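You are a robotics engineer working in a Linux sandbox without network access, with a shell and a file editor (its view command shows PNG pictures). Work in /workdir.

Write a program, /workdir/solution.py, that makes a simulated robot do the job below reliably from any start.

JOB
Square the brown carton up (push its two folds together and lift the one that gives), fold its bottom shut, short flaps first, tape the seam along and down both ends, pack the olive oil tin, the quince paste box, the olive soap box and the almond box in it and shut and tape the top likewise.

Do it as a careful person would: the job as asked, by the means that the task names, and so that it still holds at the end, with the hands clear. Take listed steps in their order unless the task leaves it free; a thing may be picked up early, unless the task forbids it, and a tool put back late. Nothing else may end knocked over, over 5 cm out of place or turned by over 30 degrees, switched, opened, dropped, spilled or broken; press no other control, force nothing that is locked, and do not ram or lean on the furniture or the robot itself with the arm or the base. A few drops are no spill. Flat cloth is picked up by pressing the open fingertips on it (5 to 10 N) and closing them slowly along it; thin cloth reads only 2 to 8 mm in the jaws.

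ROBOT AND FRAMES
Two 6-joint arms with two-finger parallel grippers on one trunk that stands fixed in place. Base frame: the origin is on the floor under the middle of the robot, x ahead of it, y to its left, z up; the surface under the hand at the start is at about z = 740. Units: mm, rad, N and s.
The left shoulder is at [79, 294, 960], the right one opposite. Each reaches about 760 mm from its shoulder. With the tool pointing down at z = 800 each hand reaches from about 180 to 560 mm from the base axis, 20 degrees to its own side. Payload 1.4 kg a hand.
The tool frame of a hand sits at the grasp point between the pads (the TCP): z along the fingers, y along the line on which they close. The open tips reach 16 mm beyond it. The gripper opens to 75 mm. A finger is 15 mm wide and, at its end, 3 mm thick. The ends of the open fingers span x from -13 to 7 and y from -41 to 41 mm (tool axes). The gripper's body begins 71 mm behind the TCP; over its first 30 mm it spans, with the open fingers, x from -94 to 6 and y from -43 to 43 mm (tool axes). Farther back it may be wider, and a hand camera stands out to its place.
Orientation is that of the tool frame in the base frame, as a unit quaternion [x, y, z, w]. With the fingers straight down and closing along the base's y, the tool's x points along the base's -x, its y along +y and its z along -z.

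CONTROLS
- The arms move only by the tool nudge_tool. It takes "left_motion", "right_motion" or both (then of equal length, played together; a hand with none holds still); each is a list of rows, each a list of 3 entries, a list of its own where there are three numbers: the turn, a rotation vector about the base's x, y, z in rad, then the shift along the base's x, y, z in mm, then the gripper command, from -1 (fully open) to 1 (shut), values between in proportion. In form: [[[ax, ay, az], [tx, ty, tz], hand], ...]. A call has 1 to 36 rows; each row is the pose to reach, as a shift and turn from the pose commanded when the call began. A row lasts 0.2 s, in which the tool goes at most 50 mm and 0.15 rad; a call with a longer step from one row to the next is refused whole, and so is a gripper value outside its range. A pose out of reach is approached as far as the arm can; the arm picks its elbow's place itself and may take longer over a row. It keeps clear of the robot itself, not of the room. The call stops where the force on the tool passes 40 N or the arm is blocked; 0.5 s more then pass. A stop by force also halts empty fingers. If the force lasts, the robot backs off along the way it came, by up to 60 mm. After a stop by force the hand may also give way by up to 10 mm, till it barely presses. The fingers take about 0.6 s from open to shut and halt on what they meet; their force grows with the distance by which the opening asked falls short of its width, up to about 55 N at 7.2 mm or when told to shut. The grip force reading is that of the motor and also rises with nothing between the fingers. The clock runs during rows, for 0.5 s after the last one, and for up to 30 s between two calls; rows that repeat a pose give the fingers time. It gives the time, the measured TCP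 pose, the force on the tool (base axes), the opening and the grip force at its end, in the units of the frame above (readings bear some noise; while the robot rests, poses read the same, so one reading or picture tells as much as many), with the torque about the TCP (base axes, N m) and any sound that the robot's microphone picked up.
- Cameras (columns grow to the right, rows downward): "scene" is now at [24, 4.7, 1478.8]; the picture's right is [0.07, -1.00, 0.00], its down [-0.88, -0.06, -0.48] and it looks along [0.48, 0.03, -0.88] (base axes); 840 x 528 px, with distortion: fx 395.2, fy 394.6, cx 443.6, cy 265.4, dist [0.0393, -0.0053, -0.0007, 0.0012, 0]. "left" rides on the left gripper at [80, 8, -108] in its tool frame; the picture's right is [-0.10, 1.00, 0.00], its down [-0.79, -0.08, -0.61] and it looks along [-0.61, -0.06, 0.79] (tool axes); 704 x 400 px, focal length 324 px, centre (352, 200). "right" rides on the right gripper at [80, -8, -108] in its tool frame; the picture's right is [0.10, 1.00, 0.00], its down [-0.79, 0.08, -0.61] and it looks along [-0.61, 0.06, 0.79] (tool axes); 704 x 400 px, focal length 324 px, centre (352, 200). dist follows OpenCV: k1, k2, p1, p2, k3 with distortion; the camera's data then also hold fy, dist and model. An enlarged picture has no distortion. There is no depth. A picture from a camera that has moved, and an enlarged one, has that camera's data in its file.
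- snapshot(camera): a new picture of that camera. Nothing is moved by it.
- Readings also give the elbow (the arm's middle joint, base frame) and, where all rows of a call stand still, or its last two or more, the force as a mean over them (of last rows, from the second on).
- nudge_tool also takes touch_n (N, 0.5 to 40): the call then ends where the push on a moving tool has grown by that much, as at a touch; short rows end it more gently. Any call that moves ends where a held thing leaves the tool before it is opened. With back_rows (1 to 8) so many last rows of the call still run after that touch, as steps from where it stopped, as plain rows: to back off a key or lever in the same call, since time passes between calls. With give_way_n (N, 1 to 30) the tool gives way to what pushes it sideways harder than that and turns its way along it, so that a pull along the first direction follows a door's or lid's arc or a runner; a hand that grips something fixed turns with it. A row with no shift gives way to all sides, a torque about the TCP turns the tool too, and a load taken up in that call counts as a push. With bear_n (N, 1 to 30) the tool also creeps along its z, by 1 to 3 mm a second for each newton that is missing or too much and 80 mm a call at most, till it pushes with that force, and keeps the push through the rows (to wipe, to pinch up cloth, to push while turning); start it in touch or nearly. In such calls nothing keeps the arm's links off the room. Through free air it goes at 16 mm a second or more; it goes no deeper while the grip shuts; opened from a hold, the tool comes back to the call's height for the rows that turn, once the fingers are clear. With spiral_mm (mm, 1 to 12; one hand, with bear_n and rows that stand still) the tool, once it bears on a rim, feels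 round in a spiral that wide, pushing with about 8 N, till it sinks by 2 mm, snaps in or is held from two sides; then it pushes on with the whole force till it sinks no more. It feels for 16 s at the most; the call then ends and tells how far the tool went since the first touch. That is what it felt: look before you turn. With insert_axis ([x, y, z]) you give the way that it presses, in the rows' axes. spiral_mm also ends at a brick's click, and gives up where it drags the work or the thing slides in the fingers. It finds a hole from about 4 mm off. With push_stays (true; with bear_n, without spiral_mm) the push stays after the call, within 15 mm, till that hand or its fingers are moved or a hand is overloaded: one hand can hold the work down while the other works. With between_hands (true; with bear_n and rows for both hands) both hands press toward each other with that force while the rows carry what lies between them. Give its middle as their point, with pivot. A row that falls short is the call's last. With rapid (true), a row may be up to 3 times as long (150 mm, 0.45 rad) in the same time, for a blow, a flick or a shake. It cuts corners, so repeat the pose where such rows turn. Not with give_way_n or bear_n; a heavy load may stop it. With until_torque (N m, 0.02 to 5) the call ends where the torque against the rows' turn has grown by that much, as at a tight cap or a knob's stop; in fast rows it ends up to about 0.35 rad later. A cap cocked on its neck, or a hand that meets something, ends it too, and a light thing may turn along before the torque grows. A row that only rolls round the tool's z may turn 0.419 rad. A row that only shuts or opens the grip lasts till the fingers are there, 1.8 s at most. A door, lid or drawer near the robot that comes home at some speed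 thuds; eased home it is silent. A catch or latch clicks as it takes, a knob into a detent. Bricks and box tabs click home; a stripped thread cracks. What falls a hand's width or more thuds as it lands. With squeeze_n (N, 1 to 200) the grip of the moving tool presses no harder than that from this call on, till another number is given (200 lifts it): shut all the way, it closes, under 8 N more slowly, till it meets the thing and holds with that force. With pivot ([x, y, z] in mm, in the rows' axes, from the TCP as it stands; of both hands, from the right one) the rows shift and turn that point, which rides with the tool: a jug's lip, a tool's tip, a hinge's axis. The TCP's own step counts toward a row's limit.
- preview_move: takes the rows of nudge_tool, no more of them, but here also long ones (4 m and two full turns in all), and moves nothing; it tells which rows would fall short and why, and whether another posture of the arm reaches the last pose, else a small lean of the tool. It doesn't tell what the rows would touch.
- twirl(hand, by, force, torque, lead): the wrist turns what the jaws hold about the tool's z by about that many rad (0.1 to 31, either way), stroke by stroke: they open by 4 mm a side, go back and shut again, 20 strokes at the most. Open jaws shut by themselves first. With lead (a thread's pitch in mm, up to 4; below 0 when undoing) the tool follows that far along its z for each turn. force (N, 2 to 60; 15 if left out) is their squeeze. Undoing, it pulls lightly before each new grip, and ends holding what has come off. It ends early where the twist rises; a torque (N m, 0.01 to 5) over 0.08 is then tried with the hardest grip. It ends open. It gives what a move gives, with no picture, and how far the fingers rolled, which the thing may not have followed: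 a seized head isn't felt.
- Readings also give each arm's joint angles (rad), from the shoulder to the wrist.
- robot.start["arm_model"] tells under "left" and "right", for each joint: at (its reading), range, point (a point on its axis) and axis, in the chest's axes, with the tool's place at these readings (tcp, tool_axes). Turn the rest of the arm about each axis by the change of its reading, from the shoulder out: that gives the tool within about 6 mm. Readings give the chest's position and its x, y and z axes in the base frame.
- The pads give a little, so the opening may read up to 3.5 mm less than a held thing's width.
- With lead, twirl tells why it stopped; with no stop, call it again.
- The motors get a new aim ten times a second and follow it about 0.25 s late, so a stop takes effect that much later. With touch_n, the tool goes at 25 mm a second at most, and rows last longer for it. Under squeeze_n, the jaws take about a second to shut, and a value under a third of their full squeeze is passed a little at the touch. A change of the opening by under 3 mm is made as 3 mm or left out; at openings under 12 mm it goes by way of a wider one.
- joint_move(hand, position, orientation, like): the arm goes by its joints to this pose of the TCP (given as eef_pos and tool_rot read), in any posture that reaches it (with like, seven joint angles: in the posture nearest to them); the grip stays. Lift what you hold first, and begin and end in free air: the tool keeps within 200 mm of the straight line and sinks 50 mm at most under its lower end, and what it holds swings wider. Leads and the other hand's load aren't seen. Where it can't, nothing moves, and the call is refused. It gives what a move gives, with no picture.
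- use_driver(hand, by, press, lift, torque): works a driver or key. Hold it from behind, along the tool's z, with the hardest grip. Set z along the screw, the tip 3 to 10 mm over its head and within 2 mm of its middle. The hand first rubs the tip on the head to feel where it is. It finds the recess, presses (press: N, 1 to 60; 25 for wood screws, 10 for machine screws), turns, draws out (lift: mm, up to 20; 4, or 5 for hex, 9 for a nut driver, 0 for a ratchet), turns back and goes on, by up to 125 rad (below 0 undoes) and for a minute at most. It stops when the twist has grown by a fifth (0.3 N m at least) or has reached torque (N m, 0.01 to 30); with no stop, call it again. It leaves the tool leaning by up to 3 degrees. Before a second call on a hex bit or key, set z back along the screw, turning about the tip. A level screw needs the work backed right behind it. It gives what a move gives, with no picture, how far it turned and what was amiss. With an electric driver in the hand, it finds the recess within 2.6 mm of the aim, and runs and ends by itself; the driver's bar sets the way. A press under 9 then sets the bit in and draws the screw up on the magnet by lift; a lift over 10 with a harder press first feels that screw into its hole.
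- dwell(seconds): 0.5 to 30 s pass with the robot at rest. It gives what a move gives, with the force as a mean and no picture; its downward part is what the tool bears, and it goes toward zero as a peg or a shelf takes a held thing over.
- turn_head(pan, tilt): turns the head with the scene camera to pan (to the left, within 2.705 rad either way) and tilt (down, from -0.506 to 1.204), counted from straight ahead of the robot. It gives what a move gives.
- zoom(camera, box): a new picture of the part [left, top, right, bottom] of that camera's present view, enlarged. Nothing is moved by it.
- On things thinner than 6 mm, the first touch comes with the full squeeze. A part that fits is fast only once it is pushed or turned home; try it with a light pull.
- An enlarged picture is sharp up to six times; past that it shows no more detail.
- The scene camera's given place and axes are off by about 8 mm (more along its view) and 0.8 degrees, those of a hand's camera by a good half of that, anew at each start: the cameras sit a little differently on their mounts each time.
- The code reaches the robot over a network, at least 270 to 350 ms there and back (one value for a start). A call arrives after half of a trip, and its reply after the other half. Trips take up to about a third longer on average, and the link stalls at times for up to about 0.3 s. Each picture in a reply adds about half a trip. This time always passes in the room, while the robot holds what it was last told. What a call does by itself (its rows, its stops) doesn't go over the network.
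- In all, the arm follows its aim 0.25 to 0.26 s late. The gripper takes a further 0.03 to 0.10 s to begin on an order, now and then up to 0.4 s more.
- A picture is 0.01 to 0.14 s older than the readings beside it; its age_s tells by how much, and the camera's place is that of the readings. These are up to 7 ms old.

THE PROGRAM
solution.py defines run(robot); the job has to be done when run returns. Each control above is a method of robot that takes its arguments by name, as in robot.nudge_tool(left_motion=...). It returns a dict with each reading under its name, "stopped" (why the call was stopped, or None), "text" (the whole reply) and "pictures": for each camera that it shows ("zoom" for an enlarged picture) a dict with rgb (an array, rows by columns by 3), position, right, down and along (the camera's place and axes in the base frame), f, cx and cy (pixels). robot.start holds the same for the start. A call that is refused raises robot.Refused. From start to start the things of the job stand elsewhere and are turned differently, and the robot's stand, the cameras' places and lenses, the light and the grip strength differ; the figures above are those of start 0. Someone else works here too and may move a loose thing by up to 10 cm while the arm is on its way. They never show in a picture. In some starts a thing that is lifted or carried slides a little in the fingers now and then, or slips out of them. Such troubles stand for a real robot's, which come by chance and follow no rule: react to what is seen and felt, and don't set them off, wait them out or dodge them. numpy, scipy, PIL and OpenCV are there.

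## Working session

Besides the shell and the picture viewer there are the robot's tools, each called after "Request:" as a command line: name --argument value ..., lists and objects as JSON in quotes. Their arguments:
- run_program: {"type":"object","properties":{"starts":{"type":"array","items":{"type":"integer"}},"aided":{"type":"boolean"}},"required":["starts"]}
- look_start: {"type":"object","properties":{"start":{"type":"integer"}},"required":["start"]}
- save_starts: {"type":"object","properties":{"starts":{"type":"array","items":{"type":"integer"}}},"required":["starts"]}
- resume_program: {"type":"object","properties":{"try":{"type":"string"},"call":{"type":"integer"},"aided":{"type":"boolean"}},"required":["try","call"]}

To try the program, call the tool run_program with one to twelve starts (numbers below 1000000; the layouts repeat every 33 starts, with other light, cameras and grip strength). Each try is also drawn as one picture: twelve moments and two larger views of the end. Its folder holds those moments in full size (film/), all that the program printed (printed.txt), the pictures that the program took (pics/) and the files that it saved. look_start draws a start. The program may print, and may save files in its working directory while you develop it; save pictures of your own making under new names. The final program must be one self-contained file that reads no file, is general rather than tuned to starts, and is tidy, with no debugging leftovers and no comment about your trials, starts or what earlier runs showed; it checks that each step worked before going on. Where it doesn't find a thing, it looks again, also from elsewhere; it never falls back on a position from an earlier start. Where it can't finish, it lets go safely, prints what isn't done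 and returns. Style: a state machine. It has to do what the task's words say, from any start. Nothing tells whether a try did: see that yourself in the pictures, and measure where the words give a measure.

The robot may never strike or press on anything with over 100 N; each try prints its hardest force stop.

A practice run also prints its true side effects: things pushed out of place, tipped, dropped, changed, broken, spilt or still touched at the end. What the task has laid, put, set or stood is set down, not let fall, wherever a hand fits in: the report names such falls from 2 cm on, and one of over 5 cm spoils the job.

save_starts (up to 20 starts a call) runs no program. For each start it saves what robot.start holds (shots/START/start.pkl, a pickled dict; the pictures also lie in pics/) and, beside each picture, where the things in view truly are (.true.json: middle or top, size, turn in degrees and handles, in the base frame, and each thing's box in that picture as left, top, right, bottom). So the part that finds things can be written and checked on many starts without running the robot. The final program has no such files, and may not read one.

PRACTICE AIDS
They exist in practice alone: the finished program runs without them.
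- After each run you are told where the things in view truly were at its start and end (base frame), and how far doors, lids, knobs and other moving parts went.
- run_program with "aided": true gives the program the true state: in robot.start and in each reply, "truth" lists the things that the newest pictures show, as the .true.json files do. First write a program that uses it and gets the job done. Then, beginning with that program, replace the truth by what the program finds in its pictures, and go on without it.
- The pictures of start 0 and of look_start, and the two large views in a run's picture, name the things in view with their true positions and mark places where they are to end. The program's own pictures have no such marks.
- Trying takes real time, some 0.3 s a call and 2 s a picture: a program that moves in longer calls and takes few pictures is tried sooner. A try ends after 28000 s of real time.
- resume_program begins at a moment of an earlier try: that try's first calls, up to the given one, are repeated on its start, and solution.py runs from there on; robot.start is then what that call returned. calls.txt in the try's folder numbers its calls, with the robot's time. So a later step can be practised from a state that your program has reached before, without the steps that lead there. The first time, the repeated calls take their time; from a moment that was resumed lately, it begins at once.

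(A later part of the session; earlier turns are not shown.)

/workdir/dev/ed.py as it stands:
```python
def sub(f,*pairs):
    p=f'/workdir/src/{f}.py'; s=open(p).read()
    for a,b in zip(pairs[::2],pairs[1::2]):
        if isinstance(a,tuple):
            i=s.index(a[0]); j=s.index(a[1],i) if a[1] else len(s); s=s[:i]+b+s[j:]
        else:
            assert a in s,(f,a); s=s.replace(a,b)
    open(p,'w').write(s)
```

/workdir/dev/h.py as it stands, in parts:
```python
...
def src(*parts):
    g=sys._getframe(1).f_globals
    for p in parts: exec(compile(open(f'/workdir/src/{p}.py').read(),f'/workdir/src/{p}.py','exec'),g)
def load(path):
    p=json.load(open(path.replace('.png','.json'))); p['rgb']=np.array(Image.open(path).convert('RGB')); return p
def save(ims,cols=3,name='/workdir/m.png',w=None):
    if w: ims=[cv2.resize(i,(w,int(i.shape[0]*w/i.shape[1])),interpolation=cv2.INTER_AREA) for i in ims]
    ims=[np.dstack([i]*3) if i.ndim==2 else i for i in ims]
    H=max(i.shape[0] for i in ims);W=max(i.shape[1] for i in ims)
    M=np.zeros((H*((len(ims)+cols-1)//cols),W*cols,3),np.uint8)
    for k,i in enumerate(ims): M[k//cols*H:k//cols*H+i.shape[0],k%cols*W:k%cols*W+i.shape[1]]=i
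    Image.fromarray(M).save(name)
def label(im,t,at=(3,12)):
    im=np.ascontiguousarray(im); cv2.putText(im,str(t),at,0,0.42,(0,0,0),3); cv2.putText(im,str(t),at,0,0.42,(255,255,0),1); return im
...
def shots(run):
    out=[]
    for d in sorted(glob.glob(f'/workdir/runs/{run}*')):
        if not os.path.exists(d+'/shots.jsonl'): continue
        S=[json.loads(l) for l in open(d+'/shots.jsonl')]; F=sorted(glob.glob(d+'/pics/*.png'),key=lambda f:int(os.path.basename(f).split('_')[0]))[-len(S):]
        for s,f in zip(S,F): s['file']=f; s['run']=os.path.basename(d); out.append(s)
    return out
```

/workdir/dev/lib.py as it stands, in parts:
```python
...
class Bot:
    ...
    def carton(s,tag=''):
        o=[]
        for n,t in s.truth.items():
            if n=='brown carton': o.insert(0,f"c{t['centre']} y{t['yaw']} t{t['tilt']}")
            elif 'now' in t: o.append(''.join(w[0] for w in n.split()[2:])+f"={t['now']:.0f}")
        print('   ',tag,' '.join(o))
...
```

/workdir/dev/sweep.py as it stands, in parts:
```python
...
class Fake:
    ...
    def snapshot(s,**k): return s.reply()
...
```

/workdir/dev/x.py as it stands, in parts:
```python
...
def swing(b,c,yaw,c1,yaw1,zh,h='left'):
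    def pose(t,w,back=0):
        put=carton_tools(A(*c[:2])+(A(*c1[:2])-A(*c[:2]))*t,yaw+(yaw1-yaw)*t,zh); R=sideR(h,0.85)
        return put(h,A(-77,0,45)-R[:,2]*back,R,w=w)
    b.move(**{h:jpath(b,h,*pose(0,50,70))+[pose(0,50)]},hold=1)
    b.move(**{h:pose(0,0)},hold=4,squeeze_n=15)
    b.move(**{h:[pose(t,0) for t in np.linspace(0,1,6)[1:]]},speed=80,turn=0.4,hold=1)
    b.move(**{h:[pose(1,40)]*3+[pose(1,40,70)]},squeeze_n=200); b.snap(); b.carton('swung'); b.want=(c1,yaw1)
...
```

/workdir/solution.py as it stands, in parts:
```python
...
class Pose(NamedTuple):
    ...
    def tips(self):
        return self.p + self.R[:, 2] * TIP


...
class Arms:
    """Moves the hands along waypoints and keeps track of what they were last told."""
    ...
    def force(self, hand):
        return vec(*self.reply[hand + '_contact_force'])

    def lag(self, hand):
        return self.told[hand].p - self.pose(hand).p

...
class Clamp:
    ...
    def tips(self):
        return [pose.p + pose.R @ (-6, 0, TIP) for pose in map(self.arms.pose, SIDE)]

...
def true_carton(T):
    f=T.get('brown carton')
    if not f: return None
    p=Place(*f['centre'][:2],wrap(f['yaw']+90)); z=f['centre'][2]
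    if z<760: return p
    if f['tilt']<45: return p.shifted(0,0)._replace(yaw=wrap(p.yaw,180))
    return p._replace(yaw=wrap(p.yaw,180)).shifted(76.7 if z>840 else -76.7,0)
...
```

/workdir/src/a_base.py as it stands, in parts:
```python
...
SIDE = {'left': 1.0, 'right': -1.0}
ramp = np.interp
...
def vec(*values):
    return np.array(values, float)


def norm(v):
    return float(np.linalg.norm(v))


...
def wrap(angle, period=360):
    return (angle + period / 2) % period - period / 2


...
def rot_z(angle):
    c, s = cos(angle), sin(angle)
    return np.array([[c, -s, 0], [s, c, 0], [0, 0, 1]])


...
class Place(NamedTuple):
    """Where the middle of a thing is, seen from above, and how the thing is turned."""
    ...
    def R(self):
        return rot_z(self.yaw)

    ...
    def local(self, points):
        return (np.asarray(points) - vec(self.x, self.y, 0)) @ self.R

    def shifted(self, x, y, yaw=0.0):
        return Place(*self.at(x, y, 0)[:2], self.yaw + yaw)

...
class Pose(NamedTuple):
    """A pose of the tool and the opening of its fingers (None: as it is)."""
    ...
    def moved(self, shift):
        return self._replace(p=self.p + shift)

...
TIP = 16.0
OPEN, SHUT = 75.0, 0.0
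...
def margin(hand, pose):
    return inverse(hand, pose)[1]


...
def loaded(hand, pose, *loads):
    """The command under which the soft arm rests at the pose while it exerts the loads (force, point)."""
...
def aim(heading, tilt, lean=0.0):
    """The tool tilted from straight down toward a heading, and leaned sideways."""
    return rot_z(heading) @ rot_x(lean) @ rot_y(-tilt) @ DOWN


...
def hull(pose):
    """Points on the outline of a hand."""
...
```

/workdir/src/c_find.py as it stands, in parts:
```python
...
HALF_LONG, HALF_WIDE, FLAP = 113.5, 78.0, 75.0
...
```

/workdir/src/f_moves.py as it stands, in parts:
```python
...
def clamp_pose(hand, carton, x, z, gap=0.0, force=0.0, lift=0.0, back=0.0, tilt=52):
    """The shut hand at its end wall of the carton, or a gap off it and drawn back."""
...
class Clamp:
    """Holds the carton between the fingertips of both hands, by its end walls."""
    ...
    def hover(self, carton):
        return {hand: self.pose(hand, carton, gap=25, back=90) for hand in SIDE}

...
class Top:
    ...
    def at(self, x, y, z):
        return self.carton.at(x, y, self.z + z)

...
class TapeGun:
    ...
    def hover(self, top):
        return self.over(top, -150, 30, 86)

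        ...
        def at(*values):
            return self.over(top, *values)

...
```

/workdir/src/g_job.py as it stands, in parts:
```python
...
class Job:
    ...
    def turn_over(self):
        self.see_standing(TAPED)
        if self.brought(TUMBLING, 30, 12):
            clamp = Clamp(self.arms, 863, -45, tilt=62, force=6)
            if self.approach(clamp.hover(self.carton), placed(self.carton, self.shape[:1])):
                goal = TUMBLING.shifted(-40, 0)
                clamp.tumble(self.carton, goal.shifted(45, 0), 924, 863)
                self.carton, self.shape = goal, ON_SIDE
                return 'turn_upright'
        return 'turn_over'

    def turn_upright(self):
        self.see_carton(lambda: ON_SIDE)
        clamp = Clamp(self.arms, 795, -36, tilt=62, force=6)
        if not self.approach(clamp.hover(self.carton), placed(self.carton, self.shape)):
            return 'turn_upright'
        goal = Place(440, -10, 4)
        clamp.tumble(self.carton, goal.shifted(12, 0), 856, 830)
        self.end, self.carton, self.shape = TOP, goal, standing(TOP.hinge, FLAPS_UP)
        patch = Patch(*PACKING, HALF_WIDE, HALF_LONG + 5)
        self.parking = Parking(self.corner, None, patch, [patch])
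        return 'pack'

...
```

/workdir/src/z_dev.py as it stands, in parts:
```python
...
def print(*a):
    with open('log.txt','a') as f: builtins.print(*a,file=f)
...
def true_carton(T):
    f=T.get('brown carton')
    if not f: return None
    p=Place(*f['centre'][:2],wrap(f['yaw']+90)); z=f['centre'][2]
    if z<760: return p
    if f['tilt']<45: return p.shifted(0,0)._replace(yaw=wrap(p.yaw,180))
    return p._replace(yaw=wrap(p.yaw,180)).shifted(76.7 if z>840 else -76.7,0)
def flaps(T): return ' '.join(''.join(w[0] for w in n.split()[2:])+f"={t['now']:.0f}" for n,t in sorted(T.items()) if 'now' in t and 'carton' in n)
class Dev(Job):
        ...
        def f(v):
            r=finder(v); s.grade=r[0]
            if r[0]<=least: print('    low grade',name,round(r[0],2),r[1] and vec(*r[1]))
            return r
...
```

```bash
cd /workdir; ./lg; cat > zs <<'E'
#!/usr/bin/env python3
# zs run cols scale x0 y0 x1 y1 a-b : crops of whole scene pictures
import sys; sys.path.insert(0,'/workdir/dev')
from h import *
r,cols,k=sys.argv[1],int(sys.argv[2]),float(sys.argv[3]); x0,y0,x1,y1=map(int,sys.argv[4:8]); a,b=map(int,sys.argv[8].split('-'))
save([label(cv2.resize(load(s['file'])['rgb'][y0:y1,x0:x1],None,fx=k,fy=k,interpolation=cv2.INTER_CUBIC),s['n']) for s in shots(r) if a<=s['n']<=b and 'scene' in s['file']],cols)
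E
chmod +x zs; ./zs 100 3 1.7 310 130 610 360 190-220
```

```text
== 100_start24
[187 t0] survey
[187 t0] turn_over
    carton [461. -36.  10.] err [ 0.2 -3.2 -2.2] g0.96  t90  
closed [401.  63. 865.] [ 428. -154.  863.] [384.0, -47.0, 866.0] -81.0 90
0.25 [399.  64. 876.] [ 425. -153.  866.] [384.0, -47.0, 870.0] -82.0 91
0.5 [399.  63. 891.] [ 427. -154.  882.] [386.0, -47.0, 888.0] -81.0 99
0.75 [399.  62. 906.] [ 431. -154.  897.] [390.0, -48.0, 907.0] -81.0 108
1 [400.  61. 922.] [ 434. -155.  912.] [393.0, -49.0, 926.0] -80.0 119
down [401.  60. 858.] [ 435. -156.  852.] [366.0, -55.0, 867.0] -78.0 90
n.py", line 1893, in tumble
    raise ValueError
ValueError
```

View /workdir/m.png

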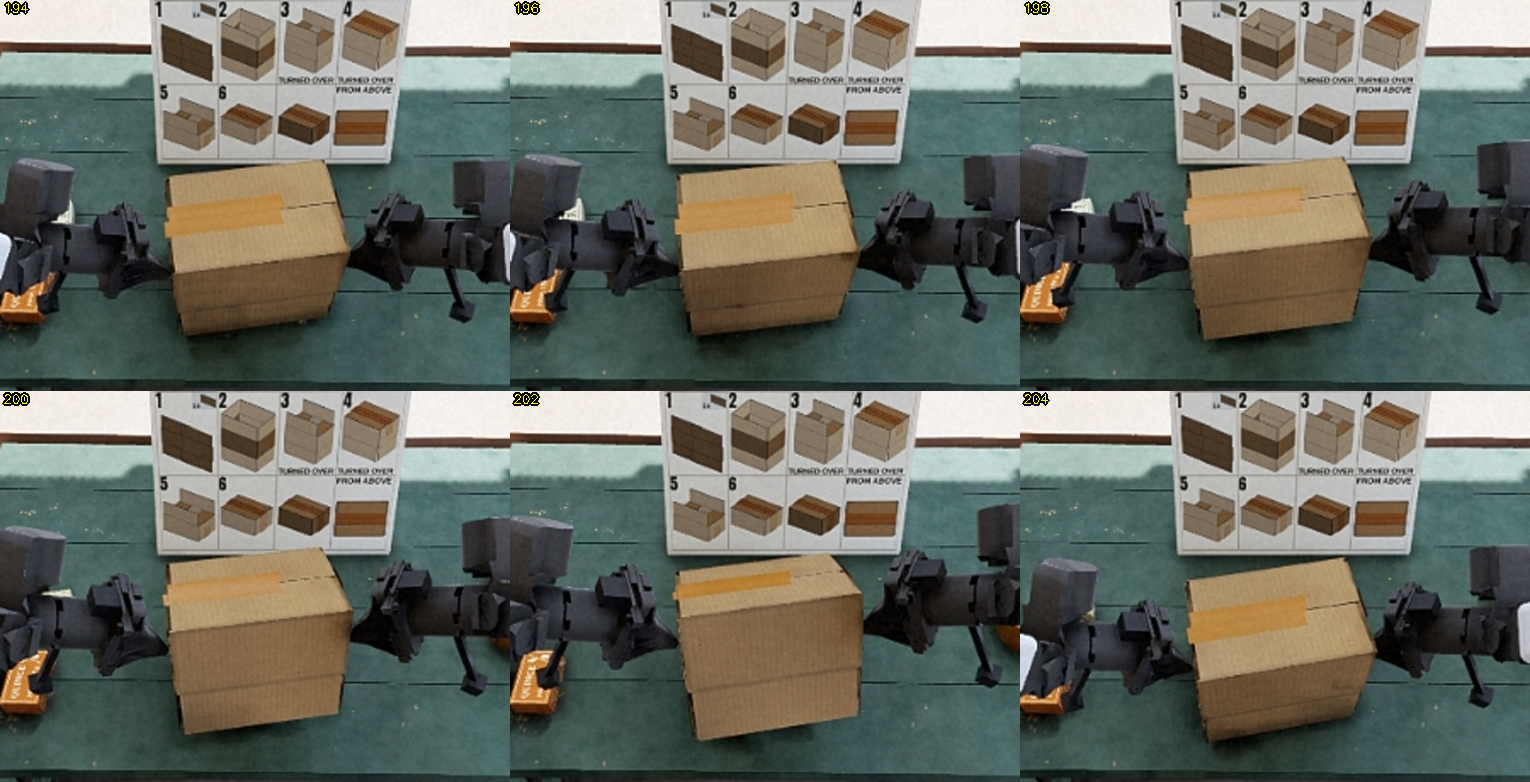

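```bash
cd /workdir; cat > /tmp/e.py <<'E'
import sys; sys.path.insert(0,'/workdir/dev')
from ed import sub
sub('g_job',"Clamp(self.arms, 863, -45,","Clamp(self.arms, 858, -52,","goal.shifted(45, 0), 924, 863","goal.shifted(47, 0), 950, 870","Clamp(self.arms, 795, -36,","Clamp(self.arms, 803, -35,","goal.shifted(12, 0), 856, 830","goal.shifted(20, 0), 878, 830")
sub('z_dev',("    if z<760: return p","def flaps"),'''    w=rot_z(p.yaw)@X; p=p._replace(yaw=wrap(p.yaw,180))
    if z<760: return Place(p.x,p.y,wrap(f['yaw']+90)) if abs(f['tilt'])<45 and 'flat' in T else p
    if z>880: return p
    return p.shifted(76.7 if z>840 else -76.7,0)
''')
E
python3 /tmp/e.py; ./dv "" 099 187
```

```text
(no output)
```

Request:
resume_program --try "runs/099_start24" --call 187 --aided true

```text
start 24: the program ran to its end; ended at 1306 s after 335 calls; force stops 0; side effects: none; picture: runs/101_start24/film.png
truly, at the start (base frame, mm): brown carton middle [476.0, -173.0, 742.0], turned -91.0 degrees; olive oil tin middle [433.0, 90.0, 759.0], turned -55.0 degrees; brown carton inside top [431.0, -172.0, 818.0], turned -91.0 degrees; quince paste box middle [453.0, 250.0, 756.0], turned -12.0 degrees; olive soap box middle [578.0, 66.0, 755.0], turned 79.0 degrees; almond box middle [581.0, 227.0, 759.0], turned -165.0 degrees; brown carton left bottom flap middle [391.0, -136.0, 748.0], turned to 0.0 degrees (shut 90.0, open 0.0); brown carton front bottom flap middle [387.0, -171.0, 742.0], turned to 0.0 degrees (shut 90.0, open 0.0); brown carton left wall middle [476.0, -137.0, 748.0], turned to 2.0 degrees (shut 90.0, open 0.0); brown carton back bottom flap middle [385.0, -321.0, 751.0], turned to 0.0 degrees (shut 90.0, open 0.0); brown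 carton back wall middle [474.0, -322.0, 751.0], turned to 178.0 degrees (shut 90.0, open 0.0); brown carton left top flap middle [561.0, -138.0, 748.0], turned to 0.0 degrees (shut 90.0, open 0.0); brown carton front top flap middle [565.0, -174.0, 742.0], turned to 0.0 degrees (shut 90.0, open 0.0); brown carton back top flap middle [563.0, -323.0, 751.0], turned to 0.0 degrees (shut 90.0, open 0.0); green tape gun middle [520.0, -512.0, 769.0], turned 15.0 degrees
truly, at the end (base frame, mm): brown carton middle [522.0, -3.0, 793.0], turned -97.0 degrees; quince paste box middle [484.0, -23.0, 762.0], turned -96.0 degrees; olive soap box middle [565.0, 291.0, 755.0], turned 102.0 degrees; almond box middle [538.0, 416.0, 759.0], turned -143.0 degrees; brown carton right top flap middle [432.0, -108.0, 877.0], turned to 0.1 degrees (shut 90.0, open 0.0); brown carton left top flap middle [459.0, 114.0, 877.0], turned to 0.3 degrees (shut 90.0, open 0.0); brown carton right wall middle [432.0, -108.0, 792.0], turned to 87.4 degrees (shut 90.0, open 0.0); brown carton left wall middle [459.0, 114.0, 792.0], turned to 87.4 degrees (shut 90.0, open 0.0); brown carton right bottom flap middle [435.0, -70.0, 746.0], turned to 89.7 degrees (shut 90.0, open 0.0); brown carton left bottom flap middle [456.0, 76.0, 746.0], turned to 90.8 degrees (shut 90.0, open 0.0); brown carton back top flap middle [369.0, 9.0, 881.0], turned to 0.8 degrees (shut 90.0, open 0.0); brown carton back wall middle [369.0, 9.0, 792.0], turned to 92.6 degrees (shut 90.0, open 0.0); brown carton front top flap middle [523.0, -3.0, 881.0], turned to -1.1 degrees (shut 90.0, open 0.0); brown carton back bottom flap middle [407.0, 4.0, 742.0], turned to 89.9 degrees (shut 90.0, open 0.0); brown carton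 front bottom flap middle [484.0, 1.0, 742.0], turned to 89.9 degrees (shut 90.0, open 0.0); green tape gun middle [514.0, -504.0, 769.0], turned 26.0 degrees
truly, parts that move: brown carton left bottom flap turns from 90 (shut) to 0 (open) degrees: 0 at the start, 0 to 93.8 on the way, 90.8 at the end; brown carton front bottom flap turns from 90 (shut) to 0 (open) degrees: 0 at the start, 0 to 90.4 on the way, 89.9 at the end; brown carton left wall turns from 90 (shut) to 0 (open) degrees: 2 at the start, 2 to 87.4 on the way, 87.4 at the end; brown carton back bottom flap turns from 90 (shut) to 0 (open) degrees: 0 at the start, 0 to 90.3 on the way, 89.9 at the end; brown carton back wall turns from 90 (shut) to 0 (open) degrees: 178 at the start, 92.6 to 178 on the way, 92.6 at the end; brown carton left top flap turns from 90 (shut) to 0 (open) degrees: 0 at the start, 0 to 0.3 on the way, 0.3 at the end; brown carton front top flap turns from 90 (shut) to 0 (open) degrees: 0 at the start, -1.3 to 0.8 on the way, -1.1 at the end; brown carton back top flap turns from 90 (shut) to 0 (open) degrees: 0 at the start, 0 to 0.9 on the way, 0.8 at the end
```

```bash
cd /workdir; sed -i 's/| tail/| grep -v "heard: rip" | tail/' lg; sed -i 's/ls \/workdir\/runs | grep -v "heard: rip" | tail/ls \/workdir\/runs | tail/' lg; ./lg
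```

```text
== 101_start24
[187 t0] survey
[187 t0] turn_over
    carton [461. -36.  10.] err [ 0.2 -3.2 -2.2] g0.96  t90  
[196 t504] turn_upright
    carton [457. -31.  11.] err [-1.5 -0.9 -0.1] g0.95  t180 rtf=0 
[205 t529] pack
    carton [467.  -6.   2.] err [-1.  -4.7  0.9] g0.89  t90 ltf=-0 
[215 t553] pack
    carton [440.   8.  -4.] err [ 1.4 -5.6  1.4] g0.90  t90 ltf=0 
    olive oil tin [401. 374.  -1.] err [-6.5 -2.6  0.2] g0.81 tilt0 BAD
   >> 230 the left forearm leant on something, up to 6 N
   >> 231 the left forearm leant on something, up to 8 N
[232 t596] pack
    carton [441.   7.  -4.] err [ 2.3 -4.6  0.8] g0.91  t90 ltf=0 
[249 t637] pack
    carton [450.   7.  -5.] err [ 2.9 -4.7  1.1] g0.90  t90 ltf=0 
[259 t661] pack
    carton [450.   7.  -5.] err [ 3.2 -5.1  1.2] g0.90  t90 ltf=0 
[269 t686] pack
    carton [450.   7.  -5.] err [ 3.2 -5.1  1.2] g0.90  t90 ltf=0 
[279 t711] pack
    carton [450.   7.  -5.] err [ 2.8 -5.4  1.1] g0.90  t90 ltf=0 BAD
[289 t735] pack
    carton [450.   7.  -6.] err [ 2.7 -5.8  2.1] g0.90  t90 ltf=0 BAD
[299 t760] pack
    carton [450.   7.  -6.] err [ 2.7 -5.8  2.1] g0.90  t90 ltf=0 BAD
[309 t784] pack
    carton [450.   7.  -6.] err [ 2.3 -6.5  1.7] g0.90  t90 ltf=0 BAD
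[319 t809] pack
    carton [449.   7.  -6.] err [ 2.9 -6.5  1.5] g0.90  t90 ltf=0 BAD
[329 t833] pack
    carton [449.   7.  -6.] err [ 2.5 -5.8  1.5] g0.90  t90 ltf=0 BAD
[339 t858] pack
    carton [448.   7.  -6.] err [ 3.  -5.8  1.3] g0.89  t90 ltf=0 BAD
[349 t882] pack
    carton [448.   6.  -6.] err [ 3.  -4.8  1.3] g0.89  t90 ltf=0 
[359 t907] pack
    carton [448.   6.  -6.] err [ 2.7 -4.8  1.5] g0.89  t90 ltf=0 
[369 t932] pack
    carton [448.   6.  -6.] err [ 2.7 -5.1  0.8] g0.89  t90 ltf=0 
[379 t956] pack
    carton [448.   6.  -6.] err [ 2.3 -5.1  0.9] g0.89  t90 ltf=0 
[389 t981] pack
    carton [448.   7.  -7.] err [ 2.1 -6.5  1.9] g0.89  t90 ltf=0 BAD
[399 t1005] pack
    carton [447.   6.  -7.] err [ 3.1 -5.5  1.6] g0.89  t90 ltf=0 BAD
[411 t1033] pack
    carton [447.   7.  -7.] err [ 3.5 -6.1  1.8] g0.89  t90 ltf=0 BAD
[421 t1058] pack
    carton [447.   7.  -7.] err [ 3.5 -6.1  1.8] g0.89  t90 ltf=0 BAD
[431 t1082] pack
    carton [447.   6.  -7.] err [ 2.8 -5.5  1.8] g0.89  t90 ltf=0 BAD
[441 t1107] pack
    carton [447.   6.  -7.] err [ 2.8 -5.5  1.8] g0.89  t90 ltf=0 BAD
[451 t1132] pack
    carton [447.   6.  -7.] err [ 2.8 -5.8  1.8] g0.89  t90 ltf=0 BAD
[461 t1156] pack
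    carton [447.   6.  -7.] err [ 2.8 -5.8  1.8] g0.89  t90 ltf=0 BAD
[471 t1181] pack
    carton [447.   6.  -7.] err [ 2.  -5.8  1.4] g0.89  t90 ltf=0 BAD
[481 t1206] pack
    carton [447.   6.  -7.] err [ 2.  -5.8  1.8] g0.89  t90 ltf=0 BAD
[492 t1232] pack
    carton [447.   6.  -7.] err [ 2.  -5.8  1.4] g0.89  t90 ltf=0 BAD
[502 t1257] pack
    carton [446.   6.  -7.] err [ 3.4 -6.2  1.6] g0.88  t90 ltf=0 BAD
[512 t1281] pack
    carton [446.   6.  -7.] err [ 3.  -5.8  1.4] g0.89  t90 ltf=0 BAD
Not done: the job stopped at "pack".
```

```bash
cd /workdir; cat > /tmp/a.py <<'E'
import sys; sys.path.insert(0,'/workdir/dev')
from h import *
src('a_base','b_pic','c_find','e_plan','f_moves')
def score(hand,c,h,t,r,z,top):
    s=SIDE[hand]; Rl=aim(h,t)@rot_z(r); n=-s*Y; R=c.R@Rl
    p=Pose(c.at(0,s*113.5,z)-R@(7,0,TIP),R,0); H=hull(p); L=c.local(H)
    far=np.linalg.norm(H-p.tips,axis=1)>40
    d=np.max([s*L[:,1]-113.5,abs(L[:,0])-78,L[:,2]-top],0)[far]
    d2=(d/np.linalg.norm(H-p.tips,axis=1)[far]).min()
    return n@Rl[:,0],np.degrees(np.arcsin(np.clip(d2,-1,1))),H[:,2].min()-740,margin(hand,p),H[:,0].max(),H[:,0].min()
for hand in SIDE:
  for name,cs in (('0',[Place(432,5,-8),Place(480,-80,6),Place(470,0,8)]),('28',[Place(460,-76,28)]),('53',[Place(452,-72,55),Place(430,-72,53)])):
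    res=[]
    for h in (range(-150,-10,10) if hand=='left' else range(0,130,10)):
      for t in range(30,80,10):
        for r in range(-170,181,10):
            if -SIDE[hand]*(aim(h,t)@rot_z(r))[1,0]<0.15: continue
            v=np.min([score(hand,c,h,t,r,805,920) for c in cs],0)
            res.append((min(v[1]*1.5,v[3],v[2]/2),h,t,r,v))
    res.sort(key=lambda x:-x[0])
    for x in res[:5]: print(hand,name,x[1:4],x[4].round(2).tolist())
E
time python3 /tmp/a.py
```

```text
left 0 (-60, 60, -60) [0.22, 22.93, 62.73, 37.38, 501.34, 289.42]
left 0 (-70, 60, -70) [0.16, 24.7, 62.56, 31.55, 516.89, 303.71]
left 0 (-60, 60, -70) [0.32, 22.0, 62.56, 36.89, 500.87, 291.78]
left 0 (-70, 60, -80) [0.26, 21.69, 62.44, 31.27, 516.87, 303.79]
left 0 (-80, 50, -90) [0.17, 20.57, 62.7, 38.56, 537.73, 322.87]
left 28 (-70, 60, -70) [0.16, 24.7, 62.56, 31.4, 438.06, 232.41]
left 28 (-80, 60, -90) [0.17, 26.89, 62.4, 34.83, 452.09, 241.02]
left 28 (-80, 50, -90) [0.17, 20.57, 62.7, 40.69, 461.35, 247.98]
left 28 (-70, 60, -80) [0.26, 21.69, 62.44, 30.66, 436.54, 231.54]
left 28 (-60, 60, -60) [0.22, 22.93, 62.73, 29.42, 423.06, 226.68]
left 53 (-100, 50, 90) [0.17, 20.57, 62.7, 27.28, 357.31, 154.17]
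left 53 (-120, 50, 70) [0.28, 17.32, 62.84, 27.16, 392.12, 197.31]
left 53 (-80, 50, 120) [0.17, 20.81, 55.0, 25.21, 340.16, 123.26]
left 53 (-100, 50, 100) [0.28, 17.24, 60.08, 25.19, 359.34, 148.81]
left 53 (-130, 60, 50) [0.25, 16.97, 53.83, 25.04, 399.85, 217.84]
right 0 (60, 60, 60) [0.22, 22.93, 62.73, 32.54, 463.34, 251.42]
right 0 (60, 60, 70) [0.32, 22.0, 62.56, 32.23, 462.87, 253.78]
right 0 (80, 50, 90) [0.17, 20.57, 62.7, 35.42, 499.73, 284.87]
right 0 (60, 60, 80) [0.42, 20.08, 62.44, 31.93, 463.16, 250.9]
right 0 (70, 60, 70) [0.16, 24.7, 62.56, 28.87, 478.89, 265.71]
right 28 (60, 60, 80) [0.42, 20.08, 62.44, 28.03, 617.03, 412.07]
right 28 (60, 60, 70) [0.32, 22.0, 62.56, 28.01, 620.04, 410.91]
right 28 (60, 60, 60) [0.22, 22.93, 62.73, 28.0, 619.73, 412.73]
right 28 (60, 50, 70) [0.28, 17.32, 62.84, 30.26, 620.32, 411.44]
right 28 (60, 60, 90) [0.5, 17.27, 62.4, 27.52, 612.28, 415.1]
right 53 (20, 70, 90) [0.94, 14.23, 55.03, 21.78, 597.39, 385.85]
right 53 (20, 70, 100) [0.95, 13.94, 39.17, 21.61, 600.93, 383.88]
right 53 (30, 60, 80) [0.81, 13.01, 62.44, 28.47, 615.88, 408.92]
right 53 (30, 70, 70) [0.76, 13.39, 50.0, 18.44, 619.01, 405.71]
right 53 (30, 70, 80) [0.82, 16.99, 55.81, 18.37, 615.55, 407.26]
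real	0m5.441s
user	0m4.876s
sys	0m0.222s
```

```bash
cd /workdir; cat >> /tmp/a.py <<'E'
E
sed -i '/^for hand in SIDE:/,$d' /tmp/a.py; cat >> /tmp/a.py <<'E'
for hand,f in (('left',lambda k:(-102-13*k,58,88-8*k)),('left',lambda k:(-78-12*k,58,-95-10*k)),('right',lambda k:(65-30*k,60+4*k,80))):
  for c in (Place(432,5,-8),Place(500,-100,0),Place(400,-20,10),Place(460,-76,30),Place(452,-72,55),Place(430,-72,53),Place(480,-60,53)):
    k=ramp(c.yaw,[15,53],[0,1]); print(hand,c,f(k),*[np.round(score(hand,c,*f(k),z,920),2).tolist() for z in (805,885)])
E
python3 /tmp/a.py | sed 's/np.float64//g' | cut -c1-190
```

```text
left Place(x=432, y=5, yaw=-8) ((-102.0), 58, (88.0)) [0.19, 24.77, 62.46, -34.09, 585.42, 371.74] [0.19, 24.77, 142.46, -34.09, 585.42, 371.74]
left Place(x=500, y=-100, yaw=0) ((-102.0), 58, (88.0)) [0.19, 24.77, 62.46, -51.45, 621.05, 413.3] [0.19, 24.77, 142.46, -51.45, 621.05, 413.3]
left Place(x=400, y=-20, yaw=10) ((-102.0), 58, (88.0)) [0.19, 24.77, 62.46, -43.57, 478.35, 281.28] [0.19, 24.77, 142.46, -43.57, 478.35, 281.28]
left Place(x=460, y=-76, yaw=30) ((-107.13157894736842), 58, (84.84210526315789)) [0.25, 21.7, 62.47, 2.03, 475.86, 273.18] [0.25, 21.7, 142.47, 2.03, 475.86, 273.18]
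left Place(x=452, y=-72, yaw=55) ((-115.0), 58, (80.0)) [0.33, 18.27, 62.49, 24.1, 395.1, 189.77] [0.33, 18.27, 142.49, 26.96, 395.1, 189.77]
left Place(x=430, y=-72, yaw=53) ((-115.0), 58, (80.0)) [0.33, 18.27, 62.49, 20.33, 379.98, 174.18] [0.33, 18.27, 142.49, 23.39, 379.98, 174.18]
left Place(x=480, y=-60, yaw=53) ((-115.0), 58, (80.0)) [0.33, 18.27, 62.49, 26.15, 429.98, 224.18] [0.33, 18.27, 142.49, 26.15, 429.98, 224.18]
left Place(x=432, y=5, yaw=-8) ((-78.0), 58, (-95.0)) [0.25, 22.81, 60.99, 30.67, 547.9, 342.73] [0.25, 22.81, 140.99, 30.67, 547.9, 342.73]
left Place(x=500, y=-100, yaw=0) ((-78.0), 58, (-95.0)) [0.25, 22.81, 60.99, 38.91, 590.14, 376.92] [0.25, 22.81, 140.99, 38.91, 590.14, 376.92]
left Place(x=400, y=-20, yaw=10) ((-78.0), 58, (-95.0)) [0.25, 22.81, 60.99, 37.94, 455.54, 238.08] [0.25, 22.81, 140.99, 40.77, 455.54, 238.08]
left Place(x=460, y=-76, yaw=30) ((-82.73684210526315), 58, (-98.94736842105263)) [0.21, 25.02, 59.85, 34.72, 450.87, 241.45] [0.21, 25.02, 139.85, 35.99, 450.87, 241.45]
left Place(x=452, y=-72, yaw=55) ((-90.0), 58, (-105.0)) [0.14, 27.79, 54.77, 9.39, 369.56, 192.55] [0.14, 27.79, 134.77, 9.39, 369.56, 192.55]
left Place(x=430, y=-72, yaw=53) ((-90.0), 58, (-105.0)) [0.14, 27.79, 54.77, 9.85, 351.0, 172.89] [0.14, 27.79, 134.77, 9.85, 351.0, 172.89]
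left Place(x=480, y=-60, yaw=53) ((-90.0), 58, (-105.0)) [0.14, 27.79, 54.77, 14.56, 401.0, 222.89] [0.14, 27.79, 134.77, 14.56, 401.0, 222.89]
right Place(x=432, y=5, yaw=-8) ((65.0), (60.0), 80) [0.34, 18.68, 62.44, 37.1, 471.23, 257.74] [0.34, 18.68, 142.44, 39.84, 471.23, 257.74]
right Place(x=500, y=-100, yaw=0) ((65.0), (60.0), 80) [0.34, 18.68, 62.44, 31.24, 567.03, 354.96] [0.34, 18.68, 142.44, 31.24, 567.03, 354.96]
right Place(x=400, y=-20, yaw=10) ((65.0), (60.0), 80) [0.34, 18.68, 62.44, 31.68, 500.94, 292.98] [0.34, 18.68, 142.44, 31.68, 500.94, 292.98]
right Place(x=460, y=-76, yaw=30) ((53.1578947368421), (61.578947368421055), 80) [0.52, 16.69, 62.4, 26.53, 612.19, 405.06] [0.52, 16.69, 142.4, 26.53, 612.19, 405.06]
right Place(x=452, y=-72, yaw=55) ((35.0), (64.0), 80) [0.76, 16.46, 62.34, 9.62, 651.91, 448.18] [0.76, 16.46, 142.34, -6.42, 651.91, 448.18]
right Place(x=430, y=-72, yaw=53) ((35.0), (64.0), 80) [0.76, 16.46, 62.34, 24.05, 624.34, 419.22] [0.76, 16.46, 142.34, 24.05, 624.34, 419.22]
right Place(x=480, y=-60, yaw=53) ((35.0), (64.0), 80) [0.76, 16.46, 62.34, -12.15, 674.34, 469.22] [0.76, 16.46, 142.34, -19.15, 674.34, 469.22]
```

```bash
cd /workdir; cat > /tmp/e.py <<'E'
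import sys; sys.path.insert(0,'/workdir/dev')
from ed import sub
sub('f_moves',("def clamp_pose","    def hover(self, carton)"),'''def clamp_pose(hand, carton, x, z, smooth, gap=0.0, force=0.0, lift=0.0, back=0.0):
    """The shut hand at its end wall of the carton, or a gap off it and drawn back.

    It touches with the corner of its pads, or with the smooth corner of its tips if the carton is to swing.
    """
    side, k = SIDE[hand], ramp(carton.yaw, [15, 53], [0, 1])
    if hand == 'left':
        R, roll, away = aim(-78 - 12 * k, 60), -95 - 10 * k, vec(0, 0.2, 0.7)
    else:
        R, roll, away = aim(60 - 30 * k - 0.15 * k * back, 60), 80, vec(-0.8 * k, 0.2 * k - 0.2, 0.8 - 0.35 * k)
    R = carton.R @ R @ rot_z(0 if smooth else roll)
    point = carton.at(*(vec(x, side * (HALF_LONG + gap), z) + away * back))
    return loaded(hand, Pose(point - R @ (-6 if smooth else 6, 0, TIP), R, SHUT), (carton.R @ (0, -side * force, lift), point))


class Clamp:
    """Holds the carton between the fingertips of both hands, by its end walls."""

    def __init__(self, arms, z, x=0.0, smooth=False, force=7):
        self.arms, self.z, self.x, self.smooth, self.force = arms, z, x, smooth, force
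        self.lags = dict.fromkeys(SIDE, np.zeros(3))

    def pose(self, hand, carton, up=0.0, **options):
        return clamp_pose(hand, carton, self.x, self.z + up, self.smooth, **options).moved(self.lags[hand])

''',"return [pose.p + pose.R @ (-6, 0, TIP) for pose in map(self.arms.pose, SIDE)]","return [pose.tips for pose in map(self.arms.pose, SIDE)]")
sub('g_job',"Clamp(self.arms, end.clamp, lever=end.lever * (goal.yaw - self.carton.yaw > 20))","Clamp(self.arms, end.clamp)","tilt=62, force=6","smooth=True","    lever: float\n","",", 1.0, 0)",", 1.0)",", 0.3, 35)",", 1.5)")
E
python3 /tmp/e.py; ./dv "" 101 249
```

```text
(no output)
```

Request:
resume_program --try "runs/101_start24" --call 249 --aided true

```text
start 24: the program ran to its end; ended at 1318 s after 300 calls; force stops 0; side effects: none; picture: runs/102_start24/film.png
truly, at the start (base frame, mm): brown carton middle [476.0, -173.0, 742.0], turned -91.0 degrees; olive oil tin middle [433.0, 90.0, 759.0], turned -55.0 degrees; brown carton inside top [431.0, -172.0, 818.0], turned -91.0 degrees; quince paste box middle [453.0, 250.0, 756.0], turned -12.0 degrees; olive soap box middle [578.0, 66.0, 755.0], turned 79.0 degrees; almond box middle [581.0, 227.0, 759.0], turned -165.0 degrees; brown carton left bottom flap middle [391.0, -136.0, 748.0], turned to 0.0 degrees (shut 90.0, open 0.0); brown carton front bottom flap middle [387.0, -171.0, 742.0], turned to 0.0 degrees (shut 90.0, open 0.0); brown carton left wall middle [476.0, -137.0, 748.0], turned to 2.0 degrees (shut 90.0, open 0.0); brown carton back bottom flap middle [385.0, -321.0, 751.0], turned to 0.0 degrees (shut 90.0, open 0.0); brown carton back wall middle [474.0, -322.0, 751.0], turned to 178.0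 degrees (shut 90.0, open 0.0); brown carton left top flap middle [561.0, -138.0, 748.0], turned to 0.0 degrees (shut 90.0, open 0.0); brown carton front top flap middle [565.0, -174.0, 742.0], turned to 0.0 degrees (shut 90.0, open 0.0); brown carton back top flap middle [563.0, -323.0, 751.0], turned to 0.0 degrees (shut 90.0, open 0.0); green tape gun middle [520.0, -512.0, 769.0], turned 15.0 degrees
truly, at the end (base frame, mm): brown carton middle [523.0, -1.0, 793.0], turned -96.0 degrees; quince paste box middle [483.0, -20.0, 762.0], turned -94.0 degrees; olive soap box middle [565.0, 291.0, 755.0], turned 102.0 degrees; almond box middle [538.0, 416.0, 759.0], turned -143.0 degrees; brown carton right top flap middle [435.0, -108.0, 877.0], turned to 0.1 degrees (shut 90.0, open 0.0); brown carton left top flap middle [458.0, 115.0, 877.0], turned to 0.3 degrees (shut 90.0, open 0.0); brown carton left wall middle [458.0, 115.0, 792.0], turned to 87.4 degrees (shut 90.0, open 0.0); brown carton right wall middle [435.0, -108.0, 792.0], turned to 87.4 degrees (shut 90.0, open 0.0); brown carton left bottom flap middle [456.0, 77.0, 746.0], turned to 90.9 degrees (shut 90.0, open 0.0); brown carton right bottom flap middle [437.0, -70.0, 746.0], turned to 89.7 degrees (shut 90.0, open 0.0); brown carton back top flap middle [370.0, 8.0, 881.0], turned to 0.8 degrees (shut 90.0, open 0.0); brown carton front top flap middle [524.0, -1.0, 881.0], turned to -1.0 degrees (shut 90.0, open 0.0); brown carton back wall middle [370.0, 8.0, 792.0], turned to 92.6 degrees (shut 90.0, open 0.0); brown carton back bottom flap middle [408.0, 4.0, 742.0], turned to 89.9 degrees (shut 90.0, open 0.0); brown carton front bottom flap middle [485.0, 3.0, 742.0], turned to 89.9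 degrees (shut 90.0, open 0.0); green tape gun middle [514.0, -504.0, 769.0], turned 26.0 degrees
truly, parts that move: brown carton left bottom flap turns from 90 (shut) to 0 (open) degrees: 0 at the start, 0 to 93.8 on the way, 90.9 at the end; brown carton front bottom flap turns from 90 (shut) to 0 (open) degrees: 0 at the start, 0 to 90.4 on the way, 89.9 at the end; brown carton left wall turns from 90 (shut) to 0 (open) degrees: 2 at the start, 2 to 87.4 on the way, 87.4 at the end; brown carton back bottom flap turns from 90 (shut) to 0 (open) degrees: 0 at the start, 0 to 90.3 on the way, 89.9 at the end; brown carton back wall turns from 90 (shut) to 0 (open) degrees: 178 at the start, 92.6 to 178 on the way, 92.6 at the end; brown carton left top flap turns from 90 (shut) to 0 (open) degrees: 0 at the start, 0 to 0.3 on the way, 0.3 at the end; brown carton front top flap turns from 90 (shut) to 0 (open) degrees: 0 at the start, -1.3 to 0.8 on the way, -1 at the end; brown carton back top flap turns from 90 (shut) to 0 (open) degrees: 0 at the start, 0 to 0.9 on the way, 0.8 at the end
```

```bash
cd /workdir; ./lg
```

```text
== 102_start24
[249 t0] survey
[249 t0] pack
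    carton [452.   8.  -6.] err [ 2.2 -6.   1.7] g0.90  t90 ltf=0 BAD
[259 t661] pack
    carton [452.   7.  -6.] err [ 2.2 -5.8  1.9] g0.90  t90 ltf=0 BAD
[269 t684] pack
    carton [452.   7.  -6.] err [ 2.2 -5.8  1.9] g0.90  t90 ltf=0 BAD
[279 t707] pack
    carton [452.   7.  -6.] err [ 2.2 -6.1  1.7] g0.90  t90 ltf=0 BAD
[289 t730] pack
    carton [451.   6.  -6.] err [ 3.2 -5.5  1.7] g0.90  t90 ltf=0 BAD
[299 t752] pack
    carton [451.   6.  -6.] err [ 3.2 -6.3  1.5] g0.90  t90 ltf=0 BAD
[309 t775] pack
    carton [451.   7.  -6.] err [ 2.8 -5.8  1.9] g0.90  t90 ltf=0 BAD
[319 t798] pack
    carton [451.   7.  -6.] err [ 2.8 -6.5  1.5] g0.90  t90 ltf=0 BAD
[329 t820] pack
    carton [451.   6.  -6.] err [ 2.8 -5.5  1.5] g0.90  t90 ltf=0 BAD
[339 t843] pack
    carton [451.   7.  -6.] err [ 2.  -5.8  1.5] g0.90  t90 ltf=0 BAD
[349 t866] pack
    carton [451.   7.  -6.] err [ 2.  -5.8  1.5] g0.90  t90 ltf=0 BAD
[359 t888] pack
    carton [451.   7.  -6.] err [ 2.8 -5.4  1.5] g0.89  t90 ltf=0 BAD
[369 t911] pack
    carton [451.   7.  -6.] err [ 2.  -6.5  1.5] g0.89  t90 ltf=0 BAD
[379 t934] pack
    carton [451.   6.  -6.] err [ 1.7 -5.5  1.5] g0.89  t90 ltf=0 
[389 t956] pack
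    carton [451.   6.  -6.] err [ 1.7 -5.5  1.5] g0.89  t90 ltf=0 
[399 t979] pack
    carton [450.   6.  -6.] err [ 2.7 -5.5  1.5] g0.89  t90 ltf=0 BAD
[409 t1002] pack
    carton [450.   6.  -6.] err [ 2.7 -6.3  1.5] g0.89  t90 ltf=0 BAD
[419 t1024] pack
    carton [450.   6.  -6.] err [ 2.7 -5.5  1.5] g0.89  t90 ltf=0 BAD
[429 t1047] pack
    carton [449.   6.  -6.] err [ 2.9 -5.5  1.5] g0.89  t90 ltf=0 BAD
[439 t1070] pack
    carton [449.   7.  -6.] err [ 2.5 -5.8  1.5] g0.89  t90 ltf=0 BAD
[449 t1092] pack
    carton [449.   6.  -6.] err [ 2.9 -5.5  1.5] g0.89  t90 ltf=0 BAD
[459 t1115] pack
    carton [449.   6.  -6.] err [ 2.5 -5.5  1.5] g0.89  t90 ltf=0 BAD
[469 t1138] pack
    carton [449.   6.  -6.] err [ 2.2 -5.5  1.5] g0.89  t90 ltf=0 
[479 t1160] pack
    carton [448.   6.  -6.] err [ 3.  -5.5  1.5] g0.88  t90 ltf=0 BAD
[489 t1183] pack
    carton [448.   6.  -6.] err [ 3.  -5.5  1.5] g0.89  t90 ltf=0 BAD
[499 t1205] pack
    carton [448.   6.  -6.] err [ 3.  -5.5  1.5] g0.89  t90 ltf=0 BAD
[509 t1228] pack
    carton [448.   6.  -6.] err [ 3.  -5.5  1.5] g0.89  t90 ltf=0 BAD
[519 t1250] pack
    carton [448.   6.  -6.] err [ 2.3 -5.1  1.5] g0.89  t90 ltf=0 
[529 t1273] pack
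    carton [448.   6.  -6.] err [ 2.3 -5.1  1.5] g0.88  t90 ltf=0 
[539 t1296] pack
    carton [448.   6.  -6.] err [ 2.3 -5.1  1.3] g0.89  t90 ltf=0 
Not done: the job stopped at "pack".
```

```bash
cd /workdir; cat > dev/trace.py <<'E'
_mv=Arms.move
def _move(s,paths,*a,**k):
    _mv(s,paths,*a,**k)
    if TRACE[0]<=s.robot.n<TRACE[1]:
        s.robot.snapshot(camera='scene'); T=s.robot.truth; c=true_carton(T)
        print('  ',s.robot.n,*[f'{h[0]}{s.pose(h).tips.round()} lag{s.lag(h).round()} F{s.force(h).round()}' for h in paths],c and vec(*c).round())
    elif s.robot.n>=TRACE[1]: raise ValueError
Arms.move=_move
E
./dv "" 101 249; cat dev/trace.py >> solution.py; echo "TRACE=(253,266)" >> solution.py
```

```text
(no output)
```

Request:
resume_program --try "runs/101_start24" --call 249 --aided true

```text
start 24: the program ran to its end; ended at 669 s after 17 calls; force stops 0; side effects: none; picture: runs/103_start24/film.png
truly, at the start (base frame, mm): brown carton middle [476.0, -173.0, 742.0], turned -91.0 degrees; olive oil tin middle [433.0, 90.0, 759.0], turned -55.0 degrees; brown carton inside top [431.0, -172.0, 818.0], turned -91.0 degrees; quince paste box middle [453.0, 250.0, 756.0], turned -12.0 degrees; olive soap box middle [578.0, 66.0, 755.0], turned 79.0 degrees; almond box middle [581.0, 227.0, 759.0], turned -165.0 degrees; brown carton left bottom flap middle [391.0, -136.0, 748.0], turned to 0.0 degrees (shut 90.0, open 0.0); brown carton front bottom flap middle [387.0, -171.0, 742.0], turned to 0.0 degrees (shut 90.0, open 0.0); brown carton left wall middle [476.0, -137.0, 748.0], turned to 2.0 degrees (shut 90.0, open 0.0); brown carton back bottom flap middle [385.0, -321.0, 751.0], turned to 0.0 degrees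 (shut 90.0, open 0.0); brown carton back wall middle [474.0, -322.0, 751.0], turned to 178.0 degrees (shut 90.0, open 0.0); brown carton left top flap middle [561.0, -138.0, 748.0], turned to 0.0 degrees (shut 90.0, open 0.0); brown carton front top flap middle [565.0, -174.0, 742.0], turned to 0.0 degrees (shut 90.0, open 0.0); brown carton back top flap middle [563.0, -323.0, 751.0], turned to 0.0 degrees (shut 90.0, open 0.0); green tape gun middle [520.0, -512.0, 769.0], turned 15.0 degrees
truly, at the end (base frame, mm): brown carton middle [527.0, -1.0, 792.0], turned -96.0 degrees; olive oil tin middle [404.0, -19.0, 766.0], turned -94.0 degrees; brown carton inside top [451.0, 7.0, 748.0], turned -96.0 degrees; quince paste box middle [487.0, -21.0, 762.0], turned -94.0 degrees; olive soap box middle [565.0, 291.0, 755.0], turned 102.0 degrees; almond box middle [538.0, 416.0, 759.0], turned -143.0 degrees; green tape gun middle [514.0, -504.0, 769.0], turned 26.0 degrees; brown carton left top flap middle [462.0, 115.0, 877.0], turned to 0.3 degrees (shut 90.0, open 0.0); spindle block middle [450.0, 838.0, 755.0], turned -90.0 degrees
truly, parts that move: brown carton left bottom flap turns from 90 (shut) to 0 (open) degrees: 0 at the start, 0 to 90.9 on the way, 90.9 at the end; brown carton front bottom flap turns from 90 (shut) to 0 (open) degrees: 0 at the start, 0 to 90.3 on the way, 90.2 at the end; brown carton left wall turns from 90 (shut) to 0 (open) degrees: 2 at the start, 2 to 87.4 on the way, 87.4 at the end; brown carton back bottom flap turns from 90 (shut) to 0 (open) degrees: 0 at the start, 0 to 90.2 on the way, 90.2 at the end; brown carton back wall turns from 90 (shut) to 0 (open) degrees: 178 at the start, 92.6 to 178 on the way,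 92.6 at the end; brown carton left top flap turns from 90 (shut) to 0 (open) degrees: 0 at the start, 0 to 0.3 on the way, 0.3 at the end; brown carton front top flap turns from 90 (shut) to 0 (open) degrees: 0 at the start, -1.1 to 0 on the way, -1.1 at the end; brown carton back top flap turns from 90 (shut) to 0 (open) degrees: 0 at the start, 0 to 0.9 on the way, 0.9 at the end
```

```bash
cd /workdir; ./lg; ./zs 103 3 1.7 280 140 580 370 254-266
```

```text
== 103_start24
[249 t0] survey
[249 t0] pack
    carton [452.   8.  -6.] err [ 2.5 -6.   1.9] g0.90  t90 ltf=0 BAD
   255 l[473. 128. 811.] lag[-4. -2. -6.] F[0. 0. 1.] r[ 452. -124.  811.] lag[-2.  0. -5.] F[ 1. -0.  2.] [452.   8.  -6.]
   257 l[465. 111. 803.] lag[-10. -15.   4.] F[0. 5. 0.] r[ 450. -110.  807.] lag[-9. 14.  5.] F[-1. -6.  1.] [452.   7.  -6.]
   259 l[455. 112. 802.] lag[ -9. -15.  13.] F[ 2.  7. -1.] r[ 449. -110.  807.] lag[-10.  17.  11.] F[ 0. -6. -1.] [452.   7.  -6.]
   261 l[444. 113. 802.] lag[ -8. -14.  12.] F[ 2.  6. -2.] r[ 441. -109.  804.] lag[-12.  18.  13.] F[ 0. -6. -1.] [452.   7.  -6.]
   263 l[434. 114. 804.] lag[ -7. -12.  10.] F[ 2.  6. -1.] r[ 434. -108.  802.] lag[-12.  18.  15.] F[ 3. -7. -3.] [451.   7.  -6.]
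   265 l[431. 161. 853.] lag[3. 1. 8.] F[-2. -0. -2.] r[ 432. -153.  866.] lag[ 3. -1.  7.] F[-0.  0. -2.] [451.   7.  -6.]
[265 t663] pack
r
                              ^^^^^^^^^^^^^^^^
ValueError
```

View /workdir/m.png

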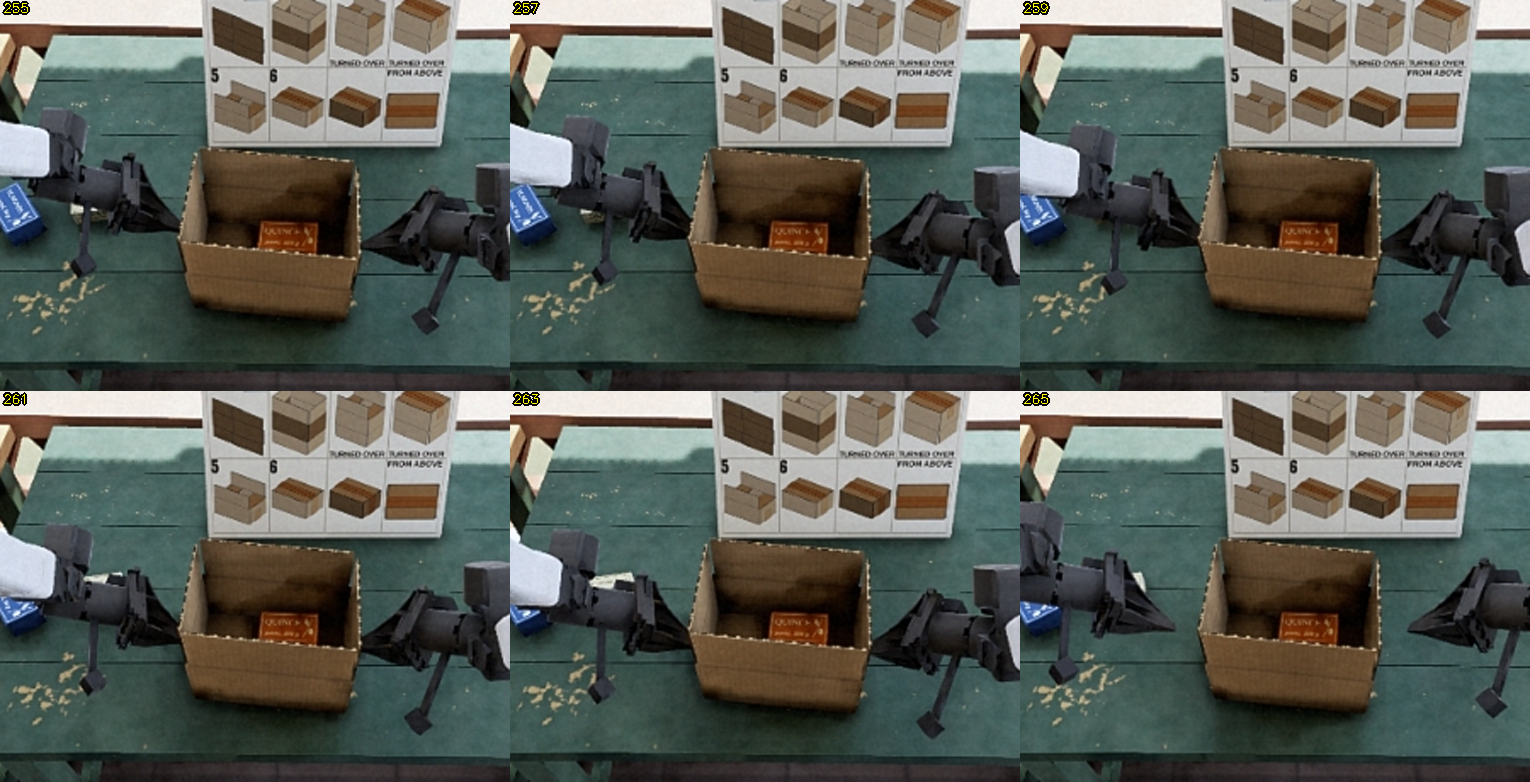

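```bash
cd /workdir; sed -i 's/smooth=False, force=7/smooth=False, force=15/; s/^TRACE=.*/TRACE=(253,270)/' solution.py
```

```text
(no output)
```

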